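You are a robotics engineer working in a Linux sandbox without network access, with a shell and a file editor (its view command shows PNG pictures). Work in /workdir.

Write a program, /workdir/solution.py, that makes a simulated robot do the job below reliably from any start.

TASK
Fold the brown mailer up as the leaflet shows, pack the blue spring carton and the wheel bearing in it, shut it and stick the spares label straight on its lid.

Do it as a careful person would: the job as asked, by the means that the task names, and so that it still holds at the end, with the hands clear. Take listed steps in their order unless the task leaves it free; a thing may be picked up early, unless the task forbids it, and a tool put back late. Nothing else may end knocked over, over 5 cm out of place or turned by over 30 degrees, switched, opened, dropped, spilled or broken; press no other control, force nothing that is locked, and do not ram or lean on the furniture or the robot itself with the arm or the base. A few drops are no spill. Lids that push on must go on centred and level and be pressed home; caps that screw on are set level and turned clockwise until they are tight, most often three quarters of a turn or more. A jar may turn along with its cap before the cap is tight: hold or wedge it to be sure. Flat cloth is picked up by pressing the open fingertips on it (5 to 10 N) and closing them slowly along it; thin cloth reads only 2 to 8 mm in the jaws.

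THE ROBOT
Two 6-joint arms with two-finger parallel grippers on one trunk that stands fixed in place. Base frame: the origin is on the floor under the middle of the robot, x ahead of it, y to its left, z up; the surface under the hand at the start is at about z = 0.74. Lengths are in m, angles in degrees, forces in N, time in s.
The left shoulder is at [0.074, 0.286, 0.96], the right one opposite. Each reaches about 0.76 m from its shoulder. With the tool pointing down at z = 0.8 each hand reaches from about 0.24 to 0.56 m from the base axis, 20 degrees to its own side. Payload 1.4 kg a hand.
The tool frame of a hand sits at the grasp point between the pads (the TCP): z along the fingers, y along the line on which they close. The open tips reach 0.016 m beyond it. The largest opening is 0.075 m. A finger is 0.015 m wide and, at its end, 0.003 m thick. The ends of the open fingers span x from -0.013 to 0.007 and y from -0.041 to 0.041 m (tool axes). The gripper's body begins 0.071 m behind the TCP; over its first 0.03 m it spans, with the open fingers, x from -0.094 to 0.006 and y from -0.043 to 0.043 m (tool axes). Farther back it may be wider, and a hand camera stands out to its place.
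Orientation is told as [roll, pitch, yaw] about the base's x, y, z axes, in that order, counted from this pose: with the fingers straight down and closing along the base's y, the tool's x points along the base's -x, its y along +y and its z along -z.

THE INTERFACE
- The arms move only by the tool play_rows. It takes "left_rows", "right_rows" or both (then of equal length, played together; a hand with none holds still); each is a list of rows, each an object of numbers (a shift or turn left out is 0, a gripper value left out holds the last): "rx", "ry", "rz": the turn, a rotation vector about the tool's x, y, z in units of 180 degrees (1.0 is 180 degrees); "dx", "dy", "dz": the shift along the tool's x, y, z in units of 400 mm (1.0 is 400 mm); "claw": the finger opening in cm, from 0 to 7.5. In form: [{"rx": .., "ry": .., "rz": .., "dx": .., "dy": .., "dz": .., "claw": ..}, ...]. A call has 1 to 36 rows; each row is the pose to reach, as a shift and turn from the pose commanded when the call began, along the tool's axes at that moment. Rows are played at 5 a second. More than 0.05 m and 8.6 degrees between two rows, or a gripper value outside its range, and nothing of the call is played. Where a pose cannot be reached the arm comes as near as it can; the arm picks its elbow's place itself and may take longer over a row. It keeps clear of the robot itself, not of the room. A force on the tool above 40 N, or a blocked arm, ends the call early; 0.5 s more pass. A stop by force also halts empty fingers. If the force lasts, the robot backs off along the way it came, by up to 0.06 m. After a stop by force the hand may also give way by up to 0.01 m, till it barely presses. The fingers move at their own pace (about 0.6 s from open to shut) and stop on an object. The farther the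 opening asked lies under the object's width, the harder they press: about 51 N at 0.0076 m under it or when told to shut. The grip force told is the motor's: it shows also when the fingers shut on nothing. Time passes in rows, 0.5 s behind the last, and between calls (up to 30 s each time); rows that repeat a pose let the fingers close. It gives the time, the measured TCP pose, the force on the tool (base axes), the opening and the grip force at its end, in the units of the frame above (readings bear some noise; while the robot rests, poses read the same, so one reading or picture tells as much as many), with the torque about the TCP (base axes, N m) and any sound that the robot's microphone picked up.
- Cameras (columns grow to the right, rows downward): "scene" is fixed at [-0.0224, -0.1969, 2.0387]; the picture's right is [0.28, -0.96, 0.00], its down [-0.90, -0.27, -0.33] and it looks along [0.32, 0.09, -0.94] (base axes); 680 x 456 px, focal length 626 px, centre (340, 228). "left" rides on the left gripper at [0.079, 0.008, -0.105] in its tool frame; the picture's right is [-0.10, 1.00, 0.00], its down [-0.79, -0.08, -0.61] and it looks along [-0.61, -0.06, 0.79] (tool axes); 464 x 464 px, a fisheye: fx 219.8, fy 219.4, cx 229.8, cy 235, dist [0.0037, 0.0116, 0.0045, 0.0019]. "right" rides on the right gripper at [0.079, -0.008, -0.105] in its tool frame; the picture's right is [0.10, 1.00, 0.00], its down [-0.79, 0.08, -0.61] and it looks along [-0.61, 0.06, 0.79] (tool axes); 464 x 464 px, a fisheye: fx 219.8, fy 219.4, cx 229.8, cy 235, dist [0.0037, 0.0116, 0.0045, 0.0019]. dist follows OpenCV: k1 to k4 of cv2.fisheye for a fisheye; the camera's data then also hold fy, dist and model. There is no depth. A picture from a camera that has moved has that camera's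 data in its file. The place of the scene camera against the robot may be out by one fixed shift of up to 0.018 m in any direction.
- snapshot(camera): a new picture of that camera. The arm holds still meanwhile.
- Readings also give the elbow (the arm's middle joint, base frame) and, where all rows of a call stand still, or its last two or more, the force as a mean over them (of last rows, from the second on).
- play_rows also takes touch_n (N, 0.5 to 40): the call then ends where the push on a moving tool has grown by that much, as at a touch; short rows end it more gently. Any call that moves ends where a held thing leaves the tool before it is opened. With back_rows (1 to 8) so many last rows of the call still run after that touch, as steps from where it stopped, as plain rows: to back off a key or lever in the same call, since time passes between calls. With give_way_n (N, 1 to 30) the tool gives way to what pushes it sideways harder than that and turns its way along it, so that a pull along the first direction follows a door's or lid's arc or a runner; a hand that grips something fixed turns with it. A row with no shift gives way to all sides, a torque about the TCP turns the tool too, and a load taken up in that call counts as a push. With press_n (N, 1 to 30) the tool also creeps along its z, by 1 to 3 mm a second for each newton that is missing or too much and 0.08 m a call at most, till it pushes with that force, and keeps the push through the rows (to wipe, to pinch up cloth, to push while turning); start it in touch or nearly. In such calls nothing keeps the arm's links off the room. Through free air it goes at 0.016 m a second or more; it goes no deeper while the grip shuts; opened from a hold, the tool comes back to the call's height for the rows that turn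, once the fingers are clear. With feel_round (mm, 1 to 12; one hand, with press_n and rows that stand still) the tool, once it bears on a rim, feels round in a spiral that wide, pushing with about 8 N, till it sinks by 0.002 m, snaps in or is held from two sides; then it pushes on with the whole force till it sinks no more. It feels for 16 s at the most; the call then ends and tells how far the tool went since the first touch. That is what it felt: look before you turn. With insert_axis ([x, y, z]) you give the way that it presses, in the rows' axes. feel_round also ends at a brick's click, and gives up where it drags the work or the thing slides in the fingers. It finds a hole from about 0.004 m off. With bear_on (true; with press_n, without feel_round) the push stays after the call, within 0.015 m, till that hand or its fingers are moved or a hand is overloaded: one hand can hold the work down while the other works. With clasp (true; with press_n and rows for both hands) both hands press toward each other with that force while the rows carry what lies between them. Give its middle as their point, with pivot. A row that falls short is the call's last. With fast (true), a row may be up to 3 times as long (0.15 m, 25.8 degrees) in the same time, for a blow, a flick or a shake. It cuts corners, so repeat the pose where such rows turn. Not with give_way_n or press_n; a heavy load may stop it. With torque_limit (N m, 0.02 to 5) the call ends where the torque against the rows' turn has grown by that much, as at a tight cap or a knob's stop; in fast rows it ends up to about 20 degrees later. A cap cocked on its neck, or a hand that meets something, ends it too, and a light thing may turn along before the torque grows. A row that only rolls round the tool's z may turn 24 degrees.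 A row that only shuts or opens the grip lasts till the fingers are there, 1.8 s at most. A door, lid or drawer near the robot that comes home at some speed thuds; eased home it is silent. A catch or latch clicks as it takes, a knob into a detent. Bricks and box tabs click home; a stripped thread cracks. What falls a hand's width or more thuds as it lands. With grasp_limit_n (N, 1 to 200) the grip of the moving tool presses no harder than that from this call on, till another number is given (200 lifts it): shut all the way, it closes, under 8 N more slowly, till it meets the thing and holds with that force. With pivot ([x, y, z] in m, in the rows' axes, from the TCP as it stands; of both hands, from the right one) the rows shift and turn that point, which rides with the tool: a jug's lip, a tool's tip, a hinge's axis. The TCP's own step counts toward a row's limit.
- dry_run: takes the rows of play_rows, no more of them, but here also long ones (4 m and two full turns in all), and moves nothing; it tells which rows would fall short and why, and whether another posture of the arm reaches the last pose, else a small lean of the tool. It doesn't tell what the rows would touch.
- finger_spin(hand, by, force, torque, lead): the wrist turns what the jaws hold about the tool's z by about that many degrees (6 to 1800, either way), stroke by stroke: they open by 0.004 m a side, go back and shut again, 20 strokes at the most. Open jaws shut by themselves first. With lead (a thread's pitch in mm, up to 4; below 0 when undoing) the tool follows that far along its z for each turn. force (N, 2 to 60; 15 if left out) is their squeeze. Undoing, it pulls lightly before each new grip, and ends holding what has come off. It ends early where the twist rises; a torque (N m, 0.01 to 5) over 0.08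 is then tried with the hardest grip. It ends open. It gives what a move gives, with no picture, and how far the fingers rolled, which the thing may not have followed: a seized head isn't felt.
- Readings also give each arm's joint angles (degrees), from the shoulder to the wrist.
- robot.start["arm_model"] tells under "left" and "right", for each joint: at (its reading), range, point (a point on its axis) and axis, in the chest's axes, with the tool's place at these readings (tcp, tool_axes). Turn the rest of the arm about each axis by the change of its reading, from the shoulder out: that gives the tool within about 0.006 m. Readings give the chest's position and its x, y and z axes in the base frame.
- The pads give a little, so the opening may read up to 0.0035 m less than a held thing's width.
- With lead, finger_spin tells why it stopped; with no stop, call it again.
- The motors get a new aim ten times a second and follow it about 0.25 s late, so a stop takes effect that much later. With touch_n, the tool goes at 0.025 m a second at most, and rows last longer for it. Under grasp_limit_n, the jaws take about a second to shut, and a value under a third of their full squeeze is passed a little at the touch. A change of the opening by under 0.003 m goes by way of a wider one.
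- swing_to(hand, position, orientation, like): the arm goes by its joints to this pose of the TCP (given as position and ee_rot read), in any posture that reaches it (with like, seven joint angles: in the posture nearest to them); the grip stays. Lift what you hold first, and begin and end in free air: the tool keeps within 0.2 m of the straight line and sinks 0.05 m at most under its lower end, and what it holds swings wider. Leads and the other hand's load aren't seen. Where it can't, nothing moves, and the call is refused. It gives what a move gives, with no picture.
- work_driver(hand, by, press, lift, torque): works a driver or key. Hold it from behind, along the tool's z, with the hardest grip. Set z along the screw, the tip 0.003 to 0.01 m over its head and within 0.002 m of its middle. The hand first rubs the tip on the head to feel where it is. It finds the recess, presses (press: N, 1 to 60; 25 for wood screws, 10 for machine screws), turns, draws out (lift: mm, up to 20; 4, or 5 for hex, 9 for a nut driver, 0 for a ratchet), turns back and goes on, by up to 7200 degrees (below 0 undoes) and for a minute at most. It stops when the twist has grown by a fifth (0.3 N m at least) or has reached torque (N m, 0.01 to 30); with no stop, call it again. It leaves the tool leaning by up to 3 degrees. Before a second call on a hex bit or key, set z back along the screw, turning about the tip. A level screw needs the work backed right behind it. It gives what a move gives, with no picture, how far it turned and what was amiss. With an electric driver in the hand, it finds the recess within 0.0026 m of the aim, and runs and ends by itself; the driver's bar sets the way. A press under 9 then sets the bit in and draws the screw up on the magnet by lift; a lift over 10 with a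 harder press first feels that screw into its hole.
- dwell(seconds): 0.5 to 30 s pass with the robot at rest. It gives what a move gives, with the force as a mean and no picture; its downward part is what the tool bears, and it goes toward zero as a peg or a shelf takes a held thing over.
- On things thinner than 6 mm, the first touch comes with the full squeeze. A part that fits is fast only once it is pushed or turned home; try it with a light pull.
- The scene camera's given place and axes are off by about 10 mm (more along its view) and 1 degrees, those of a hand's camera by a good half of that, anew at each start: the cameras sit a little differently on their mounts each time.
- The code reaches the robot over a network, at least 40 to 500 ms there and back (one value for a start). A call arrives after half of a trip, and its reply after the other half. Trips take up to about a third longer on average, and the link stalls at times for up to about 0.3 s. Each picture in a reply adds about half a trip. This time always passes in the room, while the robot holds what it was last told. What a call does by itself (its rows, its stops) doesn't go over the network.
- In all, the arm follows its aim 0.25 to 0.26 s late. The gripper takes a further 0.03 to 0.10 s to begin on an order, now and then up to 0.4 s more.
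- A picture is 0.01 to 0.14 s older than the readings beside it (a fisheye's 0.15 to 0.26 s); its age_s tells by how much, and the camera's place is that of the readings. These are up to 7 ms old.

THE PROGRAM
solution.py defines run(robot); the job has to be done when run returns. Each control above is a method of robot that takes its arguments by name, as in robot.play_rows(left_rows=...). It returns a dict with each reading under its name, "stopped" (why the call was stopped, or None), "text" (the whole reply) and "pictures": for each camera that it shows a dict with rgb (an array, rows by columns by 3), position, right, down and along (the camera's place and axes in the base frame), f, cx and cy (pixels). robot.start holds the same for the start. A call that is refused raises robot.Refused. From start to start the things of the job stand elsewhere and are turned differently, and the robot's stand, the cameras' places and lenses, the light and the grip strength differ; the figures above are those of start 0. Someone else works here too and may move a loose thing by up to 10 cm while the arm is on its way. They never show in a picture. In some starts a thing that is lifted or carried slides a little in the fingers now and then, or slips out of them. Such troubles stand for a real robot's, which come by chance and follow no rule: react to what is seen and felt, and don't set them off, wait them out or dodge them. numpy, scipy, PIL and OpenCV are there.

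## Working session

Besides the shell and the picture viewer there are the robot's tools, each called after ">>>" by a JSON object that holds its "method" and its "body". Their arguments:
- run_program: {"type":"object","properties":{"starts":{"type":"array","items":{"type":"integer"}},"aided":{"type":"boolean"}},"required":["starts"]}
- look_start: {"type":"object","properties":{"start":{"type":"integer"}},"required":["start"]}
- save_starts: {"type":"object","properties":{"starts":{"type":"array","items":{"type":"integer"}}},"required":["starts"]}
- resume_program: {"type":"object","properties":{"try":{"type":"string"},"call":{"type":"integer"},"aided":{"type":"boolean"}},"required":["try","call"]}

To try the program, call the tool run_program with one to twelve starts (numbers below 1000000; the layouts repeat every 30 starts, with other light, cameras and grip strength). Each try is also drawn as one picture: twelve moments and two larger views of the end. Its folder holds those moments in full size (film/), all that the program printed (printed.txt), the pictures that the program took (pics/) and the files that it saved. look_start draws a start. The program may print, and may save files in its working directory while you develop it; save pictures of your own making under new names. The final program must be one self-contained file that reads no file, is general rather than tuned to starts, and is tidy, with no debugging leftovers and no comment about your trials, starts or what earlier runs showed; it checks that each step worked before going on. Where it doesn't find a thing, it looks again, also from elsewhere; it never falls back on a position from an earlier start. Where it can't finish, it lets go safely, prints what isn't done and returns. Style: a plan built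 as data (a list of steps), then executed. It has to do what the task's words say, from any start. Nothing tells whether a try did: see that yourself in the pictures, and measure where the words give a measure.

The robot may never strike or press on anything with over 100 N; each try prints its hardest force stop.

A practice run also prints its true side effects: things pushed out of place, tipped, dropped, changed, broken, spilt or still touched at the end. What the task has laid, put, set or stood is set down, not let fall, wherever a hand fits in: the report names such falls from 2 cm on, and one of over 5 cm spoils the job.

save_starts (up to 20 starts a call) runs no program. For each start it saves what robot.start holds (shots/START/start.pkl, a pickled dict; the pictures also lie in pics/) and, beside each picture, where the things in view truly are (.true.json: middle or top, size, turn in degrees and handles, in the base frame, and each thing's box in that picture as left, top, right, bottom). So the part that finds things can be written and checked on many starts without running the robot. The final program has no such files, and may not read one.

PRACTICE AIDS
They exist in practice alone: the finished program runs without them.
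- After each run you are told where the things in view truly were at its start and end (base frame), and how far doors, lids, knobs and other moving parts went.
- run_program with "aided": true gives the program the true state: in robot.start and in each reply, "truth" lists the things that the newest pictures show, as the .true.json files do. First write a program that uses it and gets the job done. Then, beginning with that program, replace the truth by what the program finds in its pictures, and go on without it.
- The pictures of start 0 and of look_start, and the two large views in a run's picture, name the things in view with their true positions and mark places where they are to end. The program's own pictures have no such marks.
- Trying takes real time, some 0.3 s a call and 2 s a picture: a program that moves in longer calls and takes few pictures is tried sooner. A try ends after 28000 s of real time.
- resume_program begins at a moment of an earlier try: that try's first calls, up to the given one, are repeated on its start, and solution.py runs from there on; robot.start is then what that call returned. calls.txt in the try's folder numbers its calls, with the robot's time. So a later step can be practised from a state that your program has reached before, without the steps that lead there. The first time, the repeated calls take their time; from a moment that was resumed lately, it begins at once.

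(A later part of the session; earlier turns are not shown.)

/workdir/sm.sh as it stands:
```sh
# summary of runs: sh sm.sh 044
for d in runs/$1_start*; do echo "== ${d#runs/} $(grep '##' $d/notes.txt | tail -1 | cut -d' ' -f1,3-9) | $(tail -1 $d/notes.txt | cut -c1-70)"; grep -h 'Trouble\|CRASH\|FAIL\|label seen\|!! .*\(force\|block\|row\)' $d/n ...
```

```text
truly, parts that move: brown mailer right front ear turns from 90 (shut) to 0 (open) degrees: -0 at the start, -20.7 to 166 on the way, 89.5 at the end; brown mailer right outer wall turns from 90 (shut) to 0 (open) degrees: -0 at the start, -0 to 90.6 on the way, 89.6 at the end; brown mailer right wall top turns from 90 (shut) to 0 (open) degrees: 0 at the start, 0 to 98.8 on the way, 81.3 at the end; brown mailer right inner wall turns from 90 (shut) to 0 (open) degrees: 0 at the start, 0 to 106.2 on the way, 97.9 at the end; brown mailer front wall turns from 90 (shut) to 0 (open) degrees: 0 at the start, 0 to 145.4 on the way, 85.2 at the end; brown mailer right back ear turns from 90 (shut) to 0 (open) degrees: 0 at the start, -1.2 to 172 on the way, 89.5 at the end; brown mailer back wall turns from 90 (shut) to 0 (open) degrees: -0 at the start, -0.1 to 138.6 on the way, 91.3 at the end; brown mailer left front ear turns from 90 (shut) to 0 (open) degrees: -0 at the start, -20.7 to 172 on the way, 89.6 at the end

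start 337: the program ran to its end; ended at 915 s after 409 calls; force stops 0; side effects: none; picture: runs/073_start337/film.png
truly, at the start (base frame, m): brown mailer middle [0.351, -0.006, 0.741], turned -97.0 degrees; blue spring carton middle [0.571, 0.159, 0.749], turned 171.0 degrees; brown mailer inside top [0.355, -0.006, 0.743], turned -97.0 degrees; wheel bearing middle [0.435, 0.274, 0.748], turned -52.0 degrees; spares label middle [0.488, -0.368, 0.815], turned -75.0 degrees; brown mailer right outer wall middle [0.336, -0.128, 0.741], turned to -0.0 degrees (shut 90.0, open 0.0); brown mailer left inner wall middle [0.374, 0.181, 0.741], turned to 0.0 degrees (shut 90.0, open 0.0); brown mailer left wall top middle [0.37, 0.149, 0.741], turned to 0.0 degrees (shut 90.0, open 0.0); brown mailer right wall top middle [0.332, -0.161, 0.741], turned to 0.0 degrees (shut 90.0, open 0.0); brown mailer right front ear middle [0.253, -0.11, 0.741], turned to -0.0 degrees (shut 90.0, open 0.0); brown mailer left outer wall middle [0.366, 0.116, 0.741], turned to -0.0 degrees (shut 90.0, open 0.0); brown mailer right inner wall middle [0.328, -0.193, 0.741], turned to 0.0 degrees (shut 90.0, open 0.0); brown mailer left front ear middle [0.281, 0.118, 0.741], turned to -0.0 degrees (shut 90.0, open 0.0); brown mailer right back ear middle [0.421, -0.13, 0.741], turned to 0.0 degrees (shut 90.0, open 0.0); brown mailer left back ear middle [0.449, 0.098, 0.741], turned to 0.0 degrees (shut 90.0, open 0.0); brown mailer front wall middle [0.266, 0.004, 0.741], turned to 0.0 degrees (shut 90.0, open 0.0)
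truly, at the end (base frame, m): brown mailer middle [0.436, 0.03, 0.741], turned -87.0 degrees; blue spring carton middle [0.439, 0.062, 0.752], turned 179.0 degrees; brown mailer inside top [0.44, 0.03, 0.743], turned -87.0 degrees; wheel bearing middle [0.538, 0.595, 0.748], turned -53.0 degrees; spares label middle [0.488, -0.368, 0.815], turned -75.0 degrees; label feeder middle [0.525, -0.358, 0.777], turned -75.0 degrees; brown mailer left lid wing middle [0.484, 0.136, 0.856], turned to -0.4 degrees (shut 90.0, open 0.0); brown mailer left wall top middle [0.431, 0.12, 0.801], turned to 81.0 degrees (shut 90.0, open 0.0); brown mailer left inner wall middle [0.432, 0.116, 0.773], turned to 98.2 degrees (shut 90.0, open 0.0)
truly, parts that move: brown mailer right outer wall turns from 90 (shut) to 0 (open) degrees: -0 at the start, -0 to 91.5 on the way, 89.6 at the end; brown mailer left inner wall turns from 90 (shut) to 0 (open) degrees: 0 at the start, 0 to 110.4 on the way, 98.2 at the end; brown mailer left wall top turns from 90 (shut) to 0 (open) degrees: 0 at the start, -0.2 to 95.1 on the way, 81 at the end; brown mailer right wall top turns from 90 (shut) to 0 (open) degrees: 0 at the start, -0.1 to 95.5 on the way, 80 at the end; brown mailer right front ear turns from 90 (shut) to 0 (open) degrees: -0 at the start, -13.9 to 167 on the way, 89.5 at the end; brown mailer left outer wall turns from 90 (shut) to 0 (open) degrees: -0 at the start, -0 to 90.5 on the way, 89.6 at the end; brown mailer right inner wall turns from 90 (shut) to 0 (open) degrees: 0 at the start, 0 to 110.1 on the way, 99.2 at the end; brown mailer left front ear turns from 90 (shut) to 0 (open) degrees: -0 at the start, -13.9 to 172 on the way, 89.5 at the end

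start 338: the program ran to its end; ended at 1163 s after 500 calls; force stops 0; side effects: none; picture: runs/073_start338/film.png
truly, at the start (base frame, m): brown mailer middle [0.431, -0.037, 0.741], turned -127.0 degrees; blue spring carton middle [0.473, 0.418, 0.749], turned 137.0 degrees; brown mailer inside top [0.434, -0.039, 0.743], turned -127.0 degrees; wheel bearing middle [0.531, 0.242, 0.748], turned 0.0 degrees; spares label middle [0.563, -0.333, 0.815], turned -93.0 degrees; brown mailer left front ear middle [0.432, 0.106, 0.741], turned to -0.0 degrees (shut 90.0, open 0.0); brown mailer right front ear middle [0.295, -0.078, 0.741], turned to -0.0 degrees (shut 90.0, open 0.0); brown mailer front wall middle [0.362, 0.014, 0.741], turned to 0.0 degrees (shut 90.0, open 0.0); brown mailer right wall top middle [0.338, -0.162, 0.741], turned to 0.0 degrees (shut 90.0, open 0.0); brown mailer right outer wall middle [0.358, -0.135, 0.741], turned to -0.0 degrees (shut 90.0, open 0.0); brown mailer right inner wall middle [0.319, -0.188, 0.741], turned to 0.0 degrees (shut 90.0, open 0.0); brown mailer left outer wall middle [0.504, 0.062, 0.741], turned to -0.0 degrees (shut 90.0, open 0.0); brown mailer left wall top middle [0.524, 0.088, 0.741], turned to 0.0 degrees (shut 90.0, open 0.0); brown mailer left inner wall middle [0.543, 0.114, 0.741], turned to 0.0 degrees (shut 90.0, open 0.0); brown mailer right back ear middle [0.431, -0.179, 0.741], turned to 0.0 degrees (shut 90.0, open 0.0); brown mailer left back ear middle [0.568, 0.005, 0.741], turned to 0.0 degrees (shut 90.0, open 0.0)
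truly, at the end (base frame, m): brown mailer middle [0.424, 0.023, 0.741], turned -83.0 degrees; spares label middle [0.424, 0.004, 0.8], turned -83.0 degrees; label feeder middle [0.601, -0.335, 0.777], turned -93.0 degrees; brown mailer left wall top middle [0.413, 0.112, 0.801], turned to 81.3 degrees (shut 90.0, open 0.0); brown mailer left outer wall middle [0.412, 0.115, 0.771], turned to 89.6 degrees (shut 90.0, open 0.0); brown mailer left inner wall middle [0.413, 0.108, 0.773], turned to 97.9 degrees (shut 90.0, open 0.0); brown mailer left lid wing middle [0.414, 0.101, 0.777], turned to 98.7 degrees (shut 90.0, open 0.0)
truly, parts that move: brown mailer left front ear turns from 90 (shut) to 0 (open) degrees: -0 at the start, -17.4 to 168.9 on the way, 89.5 at the end; brown mailer right front ear turns from 90 (shut) to 0 (open) degrees: -0 at the start, -17.4 to 165.3 on the way, 89.5 at the end; brown mailer front wall turns from 90 (shut) to 0 (open) degrees: 0 at the start, 0 to 144.1 on the way, 85.6 at the end; brown mailer right wall top turns from 90 (shut) to 0 (open) degrees: 0 at the start, 0 to 98.4 on the way, 81.4 at the end; brown mailer right outer wall turns from 90 (shut) to 0 (open) degrees: -0 at the start, -0 to 90.7 on the way, 89.6 at the end; brown mailer right inner wall turns from 90 (shut) to 0 (open) degrees: 0 at the start, 0 to 109.9 on the way, 97.9 at the end; brown mailer left outer wall turns from 90 (shut) to 0 (open) degrees: -0 at the start, -0 to 90.7 on the way, 89.6 at the end; brown mailer left wall top turns from 90 (shut) to 0 (open) degrees: 0 at the start, 0 to 96.9 on the way, 81.3 at the end

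start 341: the program ran to its end; ended at 1083 s after 485 calls; force stops 0; side effects: none; picture: runs/073_start341/film.png
truly, at the start (base frame, m): brown mailer middle [0.516, 0.01, 0.741], turned 33.0 degrees; blue spring carton middle [0.588, 0.413, 0.749], turned -65.0 degrees; brown mailer inside top [0.514, 0.014, 0.743], turned 33.0 degrees; wheel bearing middle [0.397, 0.394, 0.748], turned -160.0 degrees; spares label middle [0.518, -0.235, 0.815], turned -58.0 degrees; brown mailer left inner wall middle [0.358, -0.092, 0.741], turned to 0.0 degrees (shut 90.0, open 0.0); brown mailer left wall top middle [0.385, -0.075, 0.741], turned to 0.0 degrees (shut 90.0, open 0.0); brown mailer left back ear middle [0.374, 0.019, 0.741], turned to 0.0 degrees (shut 90.0, open 0.0); brown mailer tuck flap middle [0.379, 0.221, 0.741], turned to -0.0 degrees (shut 90.0, open 0.0); brown mailer left outer wall middle [0.413, -0.057, 0.741], turned to -0.0 degrees (shut 90.0, open 0.0); brown mailer left lid wing middle [0.336, 0.098, 0.741], turned to 0.0 degrees (shut 90.0, open 0.0); brown mailer lid middle [0.423, 0.153, 0.741], turned to -0.0 degrees (shut 90.0, open 0.0); brown mailer left front ear middle [0.466, -0.123, 0.741], turned to -0.0 degrees (shut 90.0, open 0.0); brown mailer right lid wing middle [0.51, 0.211, 0.741], turned to 0.0 degrees (shut 90.0, open 0.0); brown mailer back wall middle [0.469, 0.083, 0.741], turned to -0.0 degrees (shut 90.0, open 0.0); brown mailer right back ear middle [0.566, 0.144, 0.741], turned to 0.0 degrees (shut 90.0, open 0.0)
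truly, at the end (base frame, m): brown mailer middle [0.429, 0.024, 0.741], turned -84.0 degrees; spares label middle [0.435, 0.005, 0.8], turned -85.0 degrees; label feeder middle [0.55, -0.215, 0.777], turned -58.0 degrees; brown mailer left wall top middle [0.42, 0.114, 0.801], turned to 81.2 degrees (shut 90.0, open 0.0); brown mailer left outer wall middle [0.42, 0.117, 0.771], turned to 89.6 degrees (shut 90.0, open 0.0); brown mailer left inner wall middle [0.421, 0.11, 0.773], turned to 98.0 degrees (shut 90.0, open 0.0); brown mailer left lid wing middle [0.422, 0.101, 0.777], turned to 103.2 degrees (shut 90.0, open 0.0)
truly, parts that move: brown mailer left inner wall turns from 90 (shut) to 0 (open) degrees: 0 at the start, 0 to 109.8 on the way, 98 at the end; brown mailer left wall top turns from 90 (shut) to 0 (open) degrees: 0 at the start, -0.1 to 98.9 on the way, 81.2 at the end; brown mailer left back ear turns from 90 (shut) to 0 (open) degrees: 0 at the start, -4.4 to 171.8 on the way, 89.5 at the end; brown mailer tuck flap turns from 90 (shut) to 0 (open) degrees: -0 at the start, -0 to 115.3 on the way, 88.4 at the end; brown mailer left outer wall turns from 90 (shut) to 0 (open) degrees: -0 at the start, -0 to 90.6 on the way, 89.6 at the end; brown mailer left lid wing turns from 90 (shut) to 0 (open) degrees: 0 at the start, 0 to 172 on the way, 103.2 at the end; brown mailer lid turns from 90 (shut) to 0 (open) degrees: -0 at the start, -1.9 to 91.1 on the way, 91.1 at the end; brown mailer left front ear turns from 90 (shut) to 0 (open) degrees: -0 at the start, -20.4 to 170.4 on the way, 89.5 at the end

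start 342: the program ran to its end; ended at 1173 s after 573 calls; force stops 0; side effects: none; picture: runs/073_start342/film.png
truly, at the start (base frame, m): brown mailer middle [0.381, 0.05, 0.741], turned -73.0 degrees; blue spring carton middle [0.537, 0.291, 0.749], turned -148.0 degrees; brown mailer inside top [0.385, 0.051, 0.743], turned -73.0 degrees; wheel bearing middle [0.517, 0.412, 0.748], turned 125.0 degrees; spares label middle [0.581, -0.242, 0.815], turned -82.0 degrees; brown mailer right front ear middle [0.334, -0.084, 0.741], turned to -0.0 degrees (shut 90.0, open 0.0); brown mailer front wall middle [0.299, 0.025, 0.741], turned to 0.0 degrees (shut 90.0, open 0.0); brown mailer right outer wall middle [0.417, -0.067, 0.741], turned to -0.0 degrees (shut 90.0, open 0.0); brown mailer right wall top middle [0.427, -0.099, 0.741], turned to 0.0 degrees (shut 90.0, open 0.0); brown mailer right inner wall middle [0.436, -0.13, 0.741], turned to 0.0 degrees (shut 90.0, open 0.0); brown mailer left front ear middle [0.267, 0.136, 0.741], turned to -0.0 degrees (shut 90.0, open 0.0); brown mailer right back ear middle [0.496, -0.035, 0.741], turned to 0.0 degrees (shut 90.0, open 0.0); brown mailer back wall middle [0.464, 0.075, 0.741], turned to -0.0 degrees (shut 90.0, open 0.0); brown mailer left outer wall middle [0.345, 0.168, 0.741], turned to -0.0 degrees (shut 90.0, open 0.0); brown mailer left wall top middle [0.336, 0.199, 0.741], turned to 0.0 degrees (shut 90.0, open 0.0); brown mailer left back ear middle [0.429, 0.185, 0.741], turned to 0.0 degrees (shut 90.0, open 0.0)
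truly, at the end (base frame, m): brown mailer middle [0.414, 0.017, 0.741], turned -66.0 degrees; blue spring carton middle [0.395, 0.041, 0.752], turned -157.0 degrees; spares label middle [0.581, -0.242, 0.815], turned -82.0 degrees; brown mailer left lid wing middle [0.384, 0.089, 0.829], turned to 100.3 degrees (shut 90.0, open 0.0); brown mailer left wall top middle [0.376, 0.099, 0.801], turned to 81.9 degrees (shut 90.0, open 0.0); label feeder middle [0.619, -0.236, 0.777], turned -82.0 degrees; brown mailer left outer wall middle [0.375, 0.102, 0.771], turned to 89.6 degrees (shut 90.0, open 0.0)
truly, parts that move: brown mailer right front ear turns from 90 (shut) to 0 (open) degrees: -0 at the start, -17.1 to 165.5 on the way, 89.5 at the end; brown mailer front wall turns from 90 (shut) to 0 (open) degrees: 0 at the start, 0 to 144 on the way, 87.3 at the end; brown mailer right outer wall turns from 90 (shut) to 0 (open) degrees: -0 at the start, -0 to 90.8 on the way, 89.6 at the end; brown mailer right wall top turns from 90 (shut) to 0 (open) degrees: 0 at the start, -0.1 to 98.4 on the way, 81.8 at the end; brown mailer right inner wall turns from 90 (shut) to 0 (open) degrees: 0 at the start, -0.1 to 110.8 on the way, 97.5 at the end; brown mailer left front ear turns from 90 (shut) to 0 (open) degrees: -0 at the start, -17.1 to 171.6 on the way, 89.5 at the end; brown mailer right back ear turns from 90 (shut) to 0 (open) degrees: 0 at the start, -1.3 to 172 on the way, 89.5 at the end; brown mailer back wall turns from 90 (shut) to 0 (open) degrees: -0 at the start, -0.1 to 137.8 on the way, 91.3 at the end

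start 346: the program ran to its end; ended at 1059 s after 486 calls; force stops 0; side effects: none; picture: runs/073_start346/film.png
truly, at the start (base frame, m): brown mailer middle [0.338, -0.066, 0.741], turned -71.0 degrees; blue spring carton middle [0.562, 0.229, 0.749], turned 172.0 degrees; brown mailer inside top [0.342, -0.065, 0.743], turned -71.0 degrees; wheel bearing middle [0.51, 0.359, 0.748], turned 78.0 degrees; spares label middle [0.376, -0.373, 0.815], turned -108.0 degrees; brown mailer front wall middle [0.257, -0.094, 0.741], turned to 0.0 degrees (shut 90.0, open 0.0); brown mailer right front ear middle [0.295, -0.202, 0.741], turned to -0.0 degrees (shut 90.0, open 0.0); brown mailer right outer wall middle [0.378, -0.183, 0.741], turned to -0.0 degrees (shut 90.0, open 0.0); brown mailer right wall top middle [0.388, -0.214, 0.741], turned to 0.0 degrees (shut 90.0, open 0.0); brown mailer back wall middle [0.42, -0.039, 0.741], turned to -0.0 degrees (shut 90.0, open 0.0); brown mailer right back ear middle [0.456, -0.148, 0.741], turned to 0.0 degrees (shut 90.0, open 0.0); brown mailer right inner wall middle [0.399, -0.244, 0.741], turned to 0.0 degrees (shut 90.0, open 0.0); brown mailer left front ear middle [0.221, 0.015, 0.741], turned to -0.0 degrees (shut 90.0, open 0.0); brown mailer left outer wall middle [0.299, 0.05, 0.741], turned to -0.0 degrees (shut 90.0, open 0.0); brown mailer left back ear middle [0.382, 0.07, 0.741], turned to 0.0 degrees (shut 90.0, open 0.0); brown mailer left wall top middle [0.288, 0.081, 0.741], turned to 0.0 degrees (shut 90.0, open 0.0)
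truly, at the end (base frame, m): brown mailer middle [0.434, 0.047, 0.741], turned -85.0 degrees; spares label middle [0.431, 0.027, 0.8], turned -87.0 degrees; label feeder middle [0.412, -0.384, 0.777], turned -108.0 degrees; brown mailer left wall top middle [0.426, 0.137, 0.801], turned to 81.3 degrees (shut 90.0, open 0.0); brown mailer left outer wall middle [0.426, 0.14, 0.771], turned to 89.6 degrees (shut 90.0, open 0.0); brown mailer left inner wall middle [0.427, 0.133, 0.773], turned to 98.0 degrees (shut 90.0, open 0.0); brown mailer left back ear middle [0.457, 0.14, 0.769], turned to 89.5 degrees (shut 90.0, open 0.0); brown mailer left lid wing middle [0.428, 0.125, 0.777], turned to 101.1 degrees (shut 90.0, open 0.0)
truly, parts that move: brown mailer front wall turns from 90 (shut) to 0 (open) degrees: 0 at the start, 0 to 145.1 on the way, 85.7 at the end; brown mailer right front ear turns from 90 (shut) to 0 (open) degrees: -0 at the start, -19.9 to 165.4 on the way, 89.5 at the end; brown mailer right outer wall turns from 90 (shut) to 0 (open) degrees: -0 at the start, -0 to 90.5 on the way, 89.6 at the end; brown mailer right wall top turns from 90 (shut) to 0 (open) degrees: 0 at the start, -0.1 to 97.7 on the way, 81.9 at the end; brown mailer back wall turns from 90 (shut) to 0 (open) degrees: -0 at the start, -0.1 to 137.7 on the way, 91.3 at the end; brown mailer right back ear turns from 90 (shut) to 0 (open) degrees: 0 at the start, -1.1 to 172 on the way, 89.5 at the end; brown mailer right inner wall turns from 90 (shut) to 0 (open) degrees: 0 at the start, 0 to 109.7 on the way, 97.3 at the end; brown mailer left front ear turns from 90 (shut) to 0 (open) degrees: -0 at the start, -19.9 to 169.5 on the way, 89.5 at the end
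```

```bash
cd /workdir && sh sm.sh 073 2>&1 | cut -c1-190 | head -120
```

```text
== 073_start332 505 t1180 The mailer is packed, shut and | 506 label true [2. -1. -2.] 0.0
314 T: pack the carton: the carton has moved
472 label seen [3. -0.] -1.3 agree 0.71 score 0.59 true [2. 3. 12.] 0.3
505 label seen [3. 0.] 0.3 agree 0.99 score 0.82 true [2. -1. -2.] 0.0
== 073_start337 408 t915 Not done: pack the bearing; see | 409 label true [383. 31. 13.] 12.0
132 T: stand the back wall up: there is no room to raise the back wall
247 !! stopped in the arm was blocked; the commanded pose is now the measured
382 T: pack the bearing: the bearing isn't in the hand
390 T: pack the bearing: the bearing isn't in the hand
398 T: pack the bearing: the bearing isn't in the hand
406 T: pack the bearing: the bearing isn't in the hand
== 073_start338 499 t1162 The mailer is packed, shut and | 500 label true [2. -2. -2.] -0.2
466 label seen [3. -2.] -0.5 agree 0.58 score 0.51 true [2. 3. 15.] -0.3
499 label seen [4. -4.] 1.1 agree 0.94 score 0.78 true [2. -2. -2.] -0.2
== 073_start339 492 t1053 The mailer is packed, shut and | 493 label true [-3. -9. -2.] 1.0
459 label seen [-2. -6.] 1.0 agree 0.63 score 0.56 true [-2. 1. 20.] 0.9
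492 label seen [-3. -9.] 1.1 agree 0.91 score 0.75 true [-3. -9. -2.] 1.0
== 073_start341 484 t1082 The mailer is packed, shut and | 485 label true [3. 4. -2.] -0.8
299 T: pack the carton: the carton has moved
451 label seen [3. 3.] 0.0 agree 0.72 score 0.63 true [2. 7. 10.] -0.9
484 label seen [2. 3.] -0.8 agree 0.99 score 0.89 true [3. 4. -2.] -0.8
== 073_start342 572 t1173 Not done: shut the lid; turn | 573 label true [288. 46. 13.] -16.2
438 T: shut the lid: the tuck flap doesn't curl in
500 T: shut the lid: the tuck flap doesn't curl in
562 T: shut the lid: the tuck flap doesn't curl in
570 T: shut the lid: the mailer has moved
== 073_start344 511 t1064 The mailer is packed, shut and | 512 label true [-2. -2. -2.] -0.8
464 label seen [-9. -8.] -0.0 agree 0.76 score 0.64 true [-9. -4. 15.] 0.3
478 label seen [-1. 0.] 1.1 agree 0.79 score 0.69 true [-1. 5. 14.] 0.3
511 label seen [-2. -1.] -0.8 agree 0.97 score 0.83 true [-2. -2. -2.] -0.8
== 073_start346 485 t1059 The mailer is packed, shut and | 486 label true [3. -5. -2.] -2.0
452 label seen [3. -5.] -1.9 agree 0.72 score 0.62 true [2. -1. 12.] -2.1
485 label seen [3. -6.] -2.1 agree 0.97 score 0.84 true [3. -5. -2.] -2.0
== 073_start349 534 t1284 The mailer is packed, shut and | 535 label true [-0. 2. -2.] -0.7
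22 T: get the carton out of the way: the carton isn't in the hand
30 T: get the carton out of the way: the carton isn't in the hand
160 T: stand the back wall up: there is no room to raise the back wall
343 T: pack the carton: the carton isn't in the hand
501 label seen [1. 3.] -1.3 agree 0.78 score 0.66 true [0. 6. 10.] -0.6
534 label seen [0. 2.] -0.3 agree 0.98 score 0.82 true [-0. 2. -2.] -0.7
== 073_start350 479 t1199 The mailer is packed, shut and | 480 label true [-0. 3. -2.] 0.8
446 label seen [-0. 2.] 0.5 agree 0.82 score 0.68 true [-1. 6. 10.] 0.1
479 label seen [-1. 3.] -0.3 agree 0.99 score 0.87 true [-0. 3. -2.] 0.8
== 073_start352 492 t1193 The mailer is packed, shut and | 493 label true [5. -3. -2.] -0.3
30 T: get the bearing out of the way: the bearing has moved
459 label seen [4. -2.] -3.6 agree 0.77 score 0.65 true [5. 1. 11.] -1.1
492 label seen [5. -4.] -1.1 agree 0.98 score 0.87 true [5. -3. -2.] -0.3
== 073_start355 312 t763 Not done: fold the right back | 313 label true [475. 6. 13.] 29.2
168 T: bring the right side within reach: the mailer has moved
216 T: fold the right back ear in: it didn't take
246 T: fold the right back ear in: it didn't take
276 T: fold the right back ear in: it didn't take
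306 T: fold the right back ear in: it didn't take
  x2 fold the right back ear in
  x2 fold the right back ear in
  x2 fold the right back ear in
  x2 fold the right back ear in
```

```bash
cd /workdir && awk '$1>=150 && $1<=232' runs/073_start355/notes.txt | cut -c1-170
```

```text
151 look r 243 0.98 37 [-8 0 23] dbox -15 -4 0.4
152 raise_b R[42 -7 18]g0/39F[-1 0 0] fw=84
153 look r 143 0.91 3 [2 1 6] dbox -16 -5 0.5
154 raise_b R[36 -17 -8]g0/39F[2 3 7] fw=64
156 raise_b L[-36 49 196]g2/58F[-1 2 5] fw=65 bw=82 l=9 tf=9 rfe=-6 box 420 149 -18
157 raise_b R[39 -42 72]g0/39F[3 4 0] fw=69
159 raise_b L[-34 -103 113]g2/58F[1 0 3] bw=136 l=12 tf=2 lbe=-2 box 423 151 -21
160 dwell l=10 lbe=-4
161 leave_b L[-32 65 196]g2/58F[1 0 1] bw=84 l=2 tf=21 lbe=-1 rfe=-9
162 leave_b L[-33 46 180]g2/58F[-1 0 6] bw=81 l=4 tf=68 box 422 148 -20
163 leave_b L[-33 60 193]g2/58F[0 -1 -1] l=3 tf=43 box 423 151 -20
164 leave_b L[-61 40 219]g36/0F[0 0 -1] l=1 tf=31
166 look s 190 0.97 1 dbox -16 -0 -0.1
166 ## t432 bring the right side within reach
166 chose present (0.44 0.20 -97) 7 tuck flap
166 chose front_hold (left front wall -1 -35 -55 0.0) 20 trunk
168 look l 135 0.98 11 [2 -1 0] dbox -17 2 0.1
168 ## t439 Trouble while trying to bring the right side within reach: the mailer has moved
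169 back_of L[-79 -62 116]g30/0F[0 1 0] rfe=-6
171 look s 240 0.98 1 dbox -16 0 -0.1
171 see carton s [-14. 2.] -1
171 see bearing s [-15. -0.]
171 see feeder s [-14. 0.] 1
171 see leaflet s (0.62 -0.09 -8)
171 ## t446 bring the right side within reach
171 chose present (0.42 0.16 -90) 11 front wall
171 chose front_hold (left front wall -1 -35 -55 0.0) 19 trunk
173 look l 134 0.99 4 [1 -1 0] dbox -16 0 -0.1
174 grasp L[-55 -65 31]g30/0F[0 0 0]
175 grasp L[-56 -64 30]g2/58F[-1 0 1] bw=79
176 hold_do L[-56 -56 31]g2/58F[-1 -2 10] fw=87
177 look s 152 0.99 6 dbox -16 1 -0.3 fw-12
178 shift_b L[-66 45 32]g2/58F[0 0 1] box 437 163 -89
179 hold_do L[-59 -58 31]g2/58F[-1 0 6]
180 look s 162 0.99 7 dbox -14 0 -0.4 fw-10
180 ## t467 fold the right front ear in
180 chose front_hold (left front wall -1 -35 -55 0.0) 29 left front ear
181 hold_do L[-56 -62 30]g2/58F[1 -1 9] rbe=-1
183 look r 119 0.87 38 [-7 27 6] dbox -23 -3 -1.0 fw-11
184 sweep R[125 -94 21]g0/39F[0 -1 0] l=-1
185 sweep R[71 -36 41]g0/39F[1 -1 0] bw=81
186 sweep R[62 -42 38]g0/39F[3 2 3] bw=78
187 sweep R[111 -34 34]g0/39F[-4 4 -2]
188 sweep R[121 -43 82]g0/39F[-1 1 0]
189 look r 149 0.94 3 [2 3 4] dbox -26 -2 -0.6 fw-11 rfe+96
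189 ## t488 fold the right back ear in
190 hold_do L[-56 -50 32]g2/58F[1 -1 0]
191 release L[-56 -55 74]g37/0F[0 0 -1] bw=80
194 look l 176 0.94 15 [3 -10 2] dbox -19 -0 -0.1
195 seize L[-35 80 199]g51/0F[0 1 2] bw=78 l=1 rfe=89
196 seize L[-35 81 198]g2/58F[0 0 0]
197 take_ha L[-36 80 196]g2/58F[0 0 5]
198 hold_do L[-37 43 191]g2/58F[0 1 6] bw=86 l=3 tf=44
199 look s 179 0.99 1 dbox -15 -1 0.1
200 hold_do L[-38 41 191]g2/58F[1 -2 6]
202 look r 135 0.96 50 [5 25 20] dbox -26 -1 -0.7 rfe+96
203 sweep R[127 66 25]g0/39F[-1 1 -1] fw=85 rfe=-6
204 sweep R[66 26 43]g0/39F[1 1 0]
205 sweep R[53 52 38]g0/39F[2 -1 0]
206 sweep R[108 23 29]g0/39F[-3 2 -2]
207 sweep R[121 10 73]g0/39F[-2 1 -1]
208 look r 181 0.87 29 [0 18 12] dbox -37 -0 -0.5 rfe+96 rbe+91
208 ## t533 fold the right back ear in
210 look r 164 0.91 12 [1 1 11] dbox -39 -1 0.0 rfe+96
211 sweep R[128 66 24]g0/40F[0 3 -1]
212 sweep R[65 26 41]g0/39F[3 -3 1]
213 sweep R[53 52 37]g0/39F[2 -1 1]
214 sweep R[109 20 28]g0/39F[-1 1 -1]
215 sweep R[122 7 71]g0/39F[-2 2 -1]
216 look r 201 0.88 12 [-2 6 9] dbox -43 -2 0.0 rfe+96 rbe+90
216 ## t552 Trouble while trying to fold the right back ear in: it didn't take
217 back_of R[144 -11 116]g0/39F[-1 0 0]
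219 back_of L[-37 68 194]g2/58F[0 0 1] rfe=89
220 back_of L[-38 68 194]g27/1F[0 1 0] tf=33
221 back_of L[-62 41 228]g27/0F[0 0 -1] bw=80 l=1 tf=31 rbe=-0
223 look s 252 0.99 2 dbox -17 -3 -0.1
223 see carton s [-15. -2.] -0
223 see bearing s [-15. -4.]
223 see feeder s [-17. -4.] 1
223 see leaflet s (0.62 -0.10 -9)
223 ## t566 fold the right back ear in
225 look l 171 0.94 3 [-1 3 0] dbox -17 -3 -0.1
226 seize L[-38 72 199]g50/0F[0 -1 1]
227 seize L[-38 72 197]g2/57F[0 0 0]
228 take_ha L[-39 72 195]g2/58F[0 1 5]
229 hold_do L[-38 43 191]g2/58F[-2 2 5] bw=85 l=3 tf=45
230 look s 179 0.99 0 dbox -17 -3 -0.3
232 look r 133 0.96 22 [3 19 8] dbox -25 -3 -0.7 rfe+96
```

```bash
cd /workdir && cat src/job.py
```

```text
# ----------------------------------------------------------- folding the tray

SIDE_PLACES = {"right": [(x, y, yaw) for y in (0.16, 0.18, 0.13, 0.2) for x in (0.42, 0.4, 0.44) for yaw in (-90, -84, -97)],
               "left": [(x, y, yaw) for y in (0.04, 0.07, 0.01, 0.1) for x in (0.42, 0.44, 0.4) for yaw in (-88, -82, -95)]}
HOLDS = {"right": Stance("left", "tuck flap", -1, 30, 35, 45), "left": Stance("right", "right outer wall", -1, -38, -20)}
FRONT_HOLDS = [Stance("left", "front wall", -1, pitch, along) for along in (-55, -35) for pitch in (-35, -25, -45)]
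PRISING_TILTS = (-4.3, -5.8, -3.0, -7.0)
TILT_SPINS = (0, 14, 26)
BACK_WAYS = [(Stance("left", "tuck flap", 1, pitch, along), slant) for along in (-30, -15, 0) for pitch in (-38, -33)
             for slant in ((0, -32, 40), (10, -36, 40))]
TILT, HAND_OVER, WALL_BEND, EAR_BEND = 48.0, 95.0, 148.0, 167.0


def arc_lag(wall):
    return float(np.interp(wall, (0, 40, HAND_OVER, WALL_BEND), (LOWEST, 20, 4, 0)))


class Tray(Opening):
    """Standing the four walls up and locking them."""

    def stands(self, name, least):
        return self.world.fold(name) >= least

    def pick_up(self, name, *sides):
        """Raise a flat flap far enough for the fingers to take it."""
        tilts = cycle(PRISING_TILTS)
        tilt = next(tilts)
        for attempt in range(6):
            stance = need(self.pick_up_way(self.world.box(), name, sides), f"no hand can get at the {name}")
            self.park(other(stance.side))
            if self.stands(name, 7.5):
                self.scoop(stance)
            elif not self.prise(stance, tilt, min(17 + 2 * attempt, 22)):
                tilt = next(tilts)
            self.inspect(stance.side, name)
            if self.stands(name, RAISED):
                return

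    def drag(self):
        """Draw the blank to its station by the tuck flap."""
        stance, path = need(self.drag_way(self.world.box(), self.station), "the tuck flap is out of reach")
        self.park("right")
        site, _ = self.grasp(stance)
        there = Site(self.station, stance)
        self.move("left", [Site(raised(p, 3), stance).on(50) for p in (site.box, *path)] + [there.on(80), there.on(45)], 0.015, 5)
        self.world.put_box(*self.station[:2, 3], heading(self.station), 0.008, 3)
        self.release(there, 45)
        self.expect({stance.name: 38}, 4)
        self.find_mailer("left")

    def front_way(self, box, least=0.002):
        def judge(stance, least):
            return self.margin(stance.side, Site(box, stance).bend_path(LOWEST, WALL_BEND), None, least)

        return self.choose(self.stances("front wall", (-25, -15, -32), (0, 30, -30)), judge, 0.018, least)

    def front_margin(self, box, least):
        """The room for what is left to do on the front wall, with the mailer at this place."""
        room = (1.0, "")
        if not self.stands("front wall", 82):
            self.front_way(box, least)
            room = self.chosen
        if not self.stands("front wall", RAISED):
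            self.pick_up_way(box, "front wall", SIDES, 0.015, least)
            room = min(room, self.chosen)
        return room

    def raise_front(self):
        """Bend the front wall far over and wait, so that it springs back to upright."""
        stance = need(self.front_way(self.world.box()), "no hand can get at the front wall")
        self.park(other(stance.side))
        site, angle = self.grasp(stance)
        self.bend(site, angle, WALL_BEND)
        self.dwell(30)
        self.bend(site, WALL_BEND, UPRIGHT, 1)
        self.release(site, UPRIGHT)
        self.expect({"front wall": UPRIGHT, "left front ear": -8, "right front ear": -8}, 4)
        self.world.loosen_box(0.004, 1.5)
        self.park(stance.side)
        self.inspect("scene", "front wall")

    def back_way(self, box, least=0.002):
        return self.choose(BACK_WAYS, lambda way, least: self.back_margin(box, *way, least), 0.015, least), self.chosen

    def back_margin(self, box, stance, slant, least):
        """The room for swinging the back wall up, with the mailer at this place."""
        state = {"front wall": UPRIGHT}
        swing = [Site(box, stance).on(LOWEST, 74)] + [handle(box, stance, a, lag=arc_lag(a)) for a in steps(0, WALL_BEND, 37)]
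        finger = assuming([floor_finger(box, *slant, 3, 9), floor_finger(box, *slant, 75)],
                          {**state, "back wall": HAND_OVER - 5, "lid": 7, "tuck flap": 5})
        return self.worst(least, lambda: self.margin("left", assuming(swing, state), None, least), lambda: self.margin(
            "right", finger, self.balls_at("left", handle(box, stance, HAND_OVER, lag=arc_lag(HAND_OVER))), least))

    def raise_back(self):
        """Swing the lid over by its tuck flap, while the other hand keeps the floor down at first."""
        def arc(wall, along=0.0, across=0.0):
            cos, sin = cos_sin(wall)
            return handle(self.held_box, stance, wall, (along * cos - across * sin, along * sin + across * cos), arc_lag(wall))

        def finger(height, press=0.0):
            return floor_finger(self.world.box(), *slant, height, press)

        stance, slant = need(self.back_way(self.world.box())[0], "there is no room to raise the back wall")
        self.park("right")
        if self.stands("back wall", 12):
            self.seize(stance, LOWEST)
        else:
            self.bend(*self.grasp(stance), LOWEST, 1)
        first = max(self.world.fold("back wall"), 0)
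        self.go("right", finger(75))
        self.look("right")
        self.move("right", [finger(16)], 0.015)
        self.look("right")
        self.move("right", [finger(3), finger(3, 9)], 0.005, 2.5)
        self.move("left", [arc(a, 1.5, 1.5) for a in steps(first, HAND_OVER - 8, 6)] + [arc(HAND_OVER, -7, 1.8)], 0.015, rest=2)
        self.check_hold()
        self.expect({"back wall": HAND_OVER - 5, "lid": 7, "tuck flap": 5}, 4)
        self.move("right", [finger(3), finger(16), finger(75)], 0.02, rest=0)
        self.park("right")
        self.move("left", [arc(a, np.interp(a, (100, WALL_BEND), (-6, -1.5)), 1.4) for a in steps(HAND_OVER + 4, WALL_BEND, 6)], 0.015)
        self.check_hold()
        self.dwell(30)
        self.leave_back_wall()

    def leave_back_wall(self):
        """Let the back wall come upright, bend the tuck flap to where it is handy, and let go."""
        box, stance = self.held_box, self.holder
        self.move("left", [handle(box, stance, a, (0, -1.5), np.interp(a, (86, WALL_BEND), (20, 0))) for a in steps(WALL_BEND, 86, 6)], 0.02)
        self.move("left", [handle(box, stance, 86, (0, -7), lag) for lag in (20, 35, 50, 68)], 0.012, rest=4)
        self.move("left", [handle(box, stance, 85, (0, -7), 42), handle(box, stance, 85, lag=42)], 0.015)
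        self.move("left", [self.shifted("left", 0, 0, 36), self.shifted("left", 0, 45)], 0.012)
        self.holder = None
        self.expect({"back wall": 81, "lid": 2, "tuck flap": 33, "left back ear": -1, "right back ear": -1}, 5)
        self.world.loosen_box(0.005, 2)
        self.park("left")
        self.inspect("scene", "back wall")

    def side_margin(self, side, box, least):
        """The room for the work on one side, with the mailer at this place."""
        stance, ears = HOLDS[side], {f"{side} front ear": 88, f"{side} back ear": 88}
        state = {"back wall": UPRIGHT, "lid": 0, "tuck flap": 45}
        mate = self.balls_at(stance.side, holding(box, stance))
        return self.worst(
            least, lambda: self.fits([box]), lambda: self.margin(stance.side, [holding(box, stance, 6)], None, least),
            lambda: max(self.tilt_margin(side, box, spin, least) for spin in TILT_SPINS),
            lambda: self.margin(side, self.sweep_path(box, f"{side} back ear", STICKS["back ear"][0], EAR_BEND, state), mate, least),
            lambda: self.margin(side, self.sweep_path(box, f"{side} front ear", STICKS["front ear"][0], EAR_BEND, state), None, least),
            lambda: self.margin(side, assuming(Roll(box, side).outline(), {**state, **ears}), mate, least))

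    def tilt_margin(self, side, box, spin, least):
        box = box @ frame(turn(UP, -SIGN[side] * spin))
        spots = assuming([holding(tipped(box, side, TILT), HOLDS[side])], {f"{side} outer wall": TILT})
        return min(self.fits([box]), self.margin(HOLDS[side].side, spots, None, least))

    def front_hold(self, goal):
        """How the left hand can take the front wall, slide the mailer to the goal and hold it there."""
        def judge(stance, least):
            spots = [Site(box, stance).on(UPRIGHT, 74, claw=SCOOP_GAP), holding(box, stance, 6), holding(blend(box, goal, 0.5), stance)]
            return self.margin("left", spots + [holding(goal, stance, 9)], None, least)

        box = self.world.box()
        return need(self.choose(FRONT_HOLDS, judge, 0.008, -0.004), "the left hand can't get at the front wall")

    def present(self, side):
        """Slide the mailer to where the hands can work on one of its sides."""
        goal = need(self.choose([placed(*p) for p in SIDE_PLACES[side]], lambda box, least: self.side_margin(side, box, least), 0.0105, 0),
                    f"there is no room to fold the {side} side")
        self.hold(self.front_hold(goal) if side == "right" else HOLDS[side])
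        self.shift_box(goal)
        self.places[side] = goal

    def fold_ear(self, side, end):
        if (side, end) == ("right", "front"):
            self.hold(self.front_hold(self.world.box()))
            self.hold_down(9)
        else:
            self.hold(HOLDS[side])
        self.sweep(side, f"{side} {end} ear", STICKS[f"{end} ear"][0], EAR_BEND, 1.4)

    def crease_side(self, side):
        """Tip the mailer over onto a side flap, which then stays raised enough for a finger."""
        self.hold(HOLDS[side])
        self.park(side)
        stance, box = self.holder, self.held_box
        spin = self.choose(TILT_SPINS, lambda spin, least: self.tilt_margin(side, box, spin, least), 0.012, -1)
        turned = box @ frame(turn(UP, -SIGN[side] * spin))
        spots = [holding(box, stance), holding(turned, stance)] + [holding(tipped(turned, side, a), stance) for a in steps(0, TILT, 10)]
        for spot in spots[2:]:
            spot.force = -2.5 * UP
        self.move(stance.side, spots, 0.02, rest=6)
        self.move(stance.side, spots[::-1], 0.02, rest=0)
        self.expect({f"{side} outer wall": settled(TILT - 5)}, 6)
        self.world.loosen_box(0.005, 2)
        self.steady()

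    def roll_side(self, side):
        """Stand a side wall up, roll it over the ears and pinch it till its tabs catch in the floor."""
        self.hold(HOLDS[side])
        self.hold_down(7, 86)
        curled = self.curl(side) > 45
        roll = self.straddle_side(side) if curled else self.lift_side(side)
        self.insist(side, roll.down(1 if curled else 3), 0.01, 4, rest=1)
        for _ in range(3):
            if self.pinch_side(side, roll):
                break
        self.insist(side, roll.leaving(), 0.015, rest=0, grasp_limit_n=200)
        self.expect(dict(zip(roll.names, (*ROLLED, 90, 90))), 2)
        self.inspect(side, roll.names[0])

    def curl(self, side):
        return self.world.fold(f"{side} wall top") + self.world.fold(f"{side} inner wall")

    def is_rolled(self, side):
        return self.stands(f"{side} outer wall", 80) and self.curl(side) > 160

    def lift_side(self, side):
        """Push a straight side flap upright from below, then bend its upper half over with the upper finger."""
        name, self.clicks = f"{side} outer wall", 0
        self.arrive(side, lambda: Roll(self.world.box(), side).under(self.world.fold(name), self.world.fold(name), 152, 0))
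        roll, flap = Roll(self.world.box(), side), self.world.fold(name)
        if flap < 10:
            raise Fail(f"the {name} lies too flat")
        low = max(flap - 9, 4)
        self.move(side, [roll.under(low, flap, 142, 0), roll.under(low, flap, 118, 0), roll.under(flap + 10, flap)], 0.012)
        self.move(side, [roll.under(a, flap) for a in steps(flap + 10, 70, 12)], 0.012)
        self.move(side, roll.opening(), 0.012, rest=2)
        self.hold_down(7, 91)
        self.insist(side, roll.over(), 0.01, rest=1)
        return roll

    def straddle_side(self, side):
        """Take a side flap that has sprung open again between the open fingers, and push it upright."""
        name = f"{side} outer wall"
        self.arrive(side, lambda: Roll(self.world.box(), side).behind(self.world.fold(name), 55))
        roll = Roll(self.world.box(), side)
        self.hold_down(7, 91)
        self.insist(side, [roll.behind(a) for a in steps(self.world.fold(name), 80, 12)] + roll.over()[-1:], 0.01, rest=1)
        return roll

    def pinch_side(self, side, roll):
        """Pinch a rolled wall flat, then push it down in a lighter grip, so that its tabs catch; tells whether it went flat."""
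        rise = np.clip(PINCH_HEIGHT - 1000 * (carry(self.tool(side), (0.004, 0, TIP))[2] - TABLE), -2, 8)
        self.insist(side, roll.shutting(rise)[:-1], 0.01, grasp_limit_n=45)
        self.insist(side, roll.shutting(rise)[-1:], 0.01, rest=9)
        if not self.holds_wall(side):
            return False
        width, slack, pushes = 1000 * self.gap(side), -0.2, 0
        self.insist(side, [roll.seating(rise, None, (3, -7))], 0.006, rest=2)
        self.insist(side, [roll.seating(rise, width + 4.5, (3, -7))], rest=3, grasp_limit_n=12)
        for _ in range(7):
            if self.clicks >= 2 or pushes == 3:
                break
            self.insist(side, [roll.seating(rise, width + 4.5)], 0.01, rest=2)
            self.insist(side, [roll.seating(rise, width + slack)], rest=7)
            loose, tight = 1000 * self.gap(side) > width + 1.0, self.squeeze(side) > 18
            slack += 0.3 * (tight - loose)
            if not loose and not tight:
                pushes += 1
                self.insist(side, [roll.seating(rise, None, (1.5, -10 - 0.5 * self.squeeze(side)))], 0.005, rest=3)
        self.insist(side, [roll.seating(rise, 17, (0, -3))], 0.01, rest=4)
        return True

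    def latch_side(self, side):
        """Press on top of a rolled wall till both its tabs have clicked home; while they don't, pinch it anew."""
        for attempt in range(4):
            if attempt:
                self.inspect(side, f"{side} outer wall")
                self.roll_side(side)
            if self.clicks < 2 and self.is_rolled(side):
                self.press_wall(side)
            if self.clicks >= 2:
                self.finished.add(side)
                self.expect({**dict(zip(side_panels(side), (*ROLLED, 90, 90))), "front wall": 87}, 0.7)
                self.world.locked.update(side_panels(side), ["front wall"])
                return
        raise Fail("no click was heard")

    def press_wall(self, side):
        self.hold(HOLDS[side])
        roll = Roll(self.world.box(), side)
        if apart(self.tool(side), roll.topping(20).pose)[0] > 0.06:
            self.arrive(side, lambda: Roll(self.world.box(), side).topping(30))
            roll = Roll(self.world.box(), side)
        self.move(side, [roll.topping(20), roll.topping(12)], 0.02, rest=3)
        for press in (7, 10):
            if self.clicks < 2:
                self.move(side, [roll.topping(0), roll.topping(0, press)], 0.005, rest=3)
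        self.move(side, [roll.topping(0), roll.topping(30)], 0.015)
```

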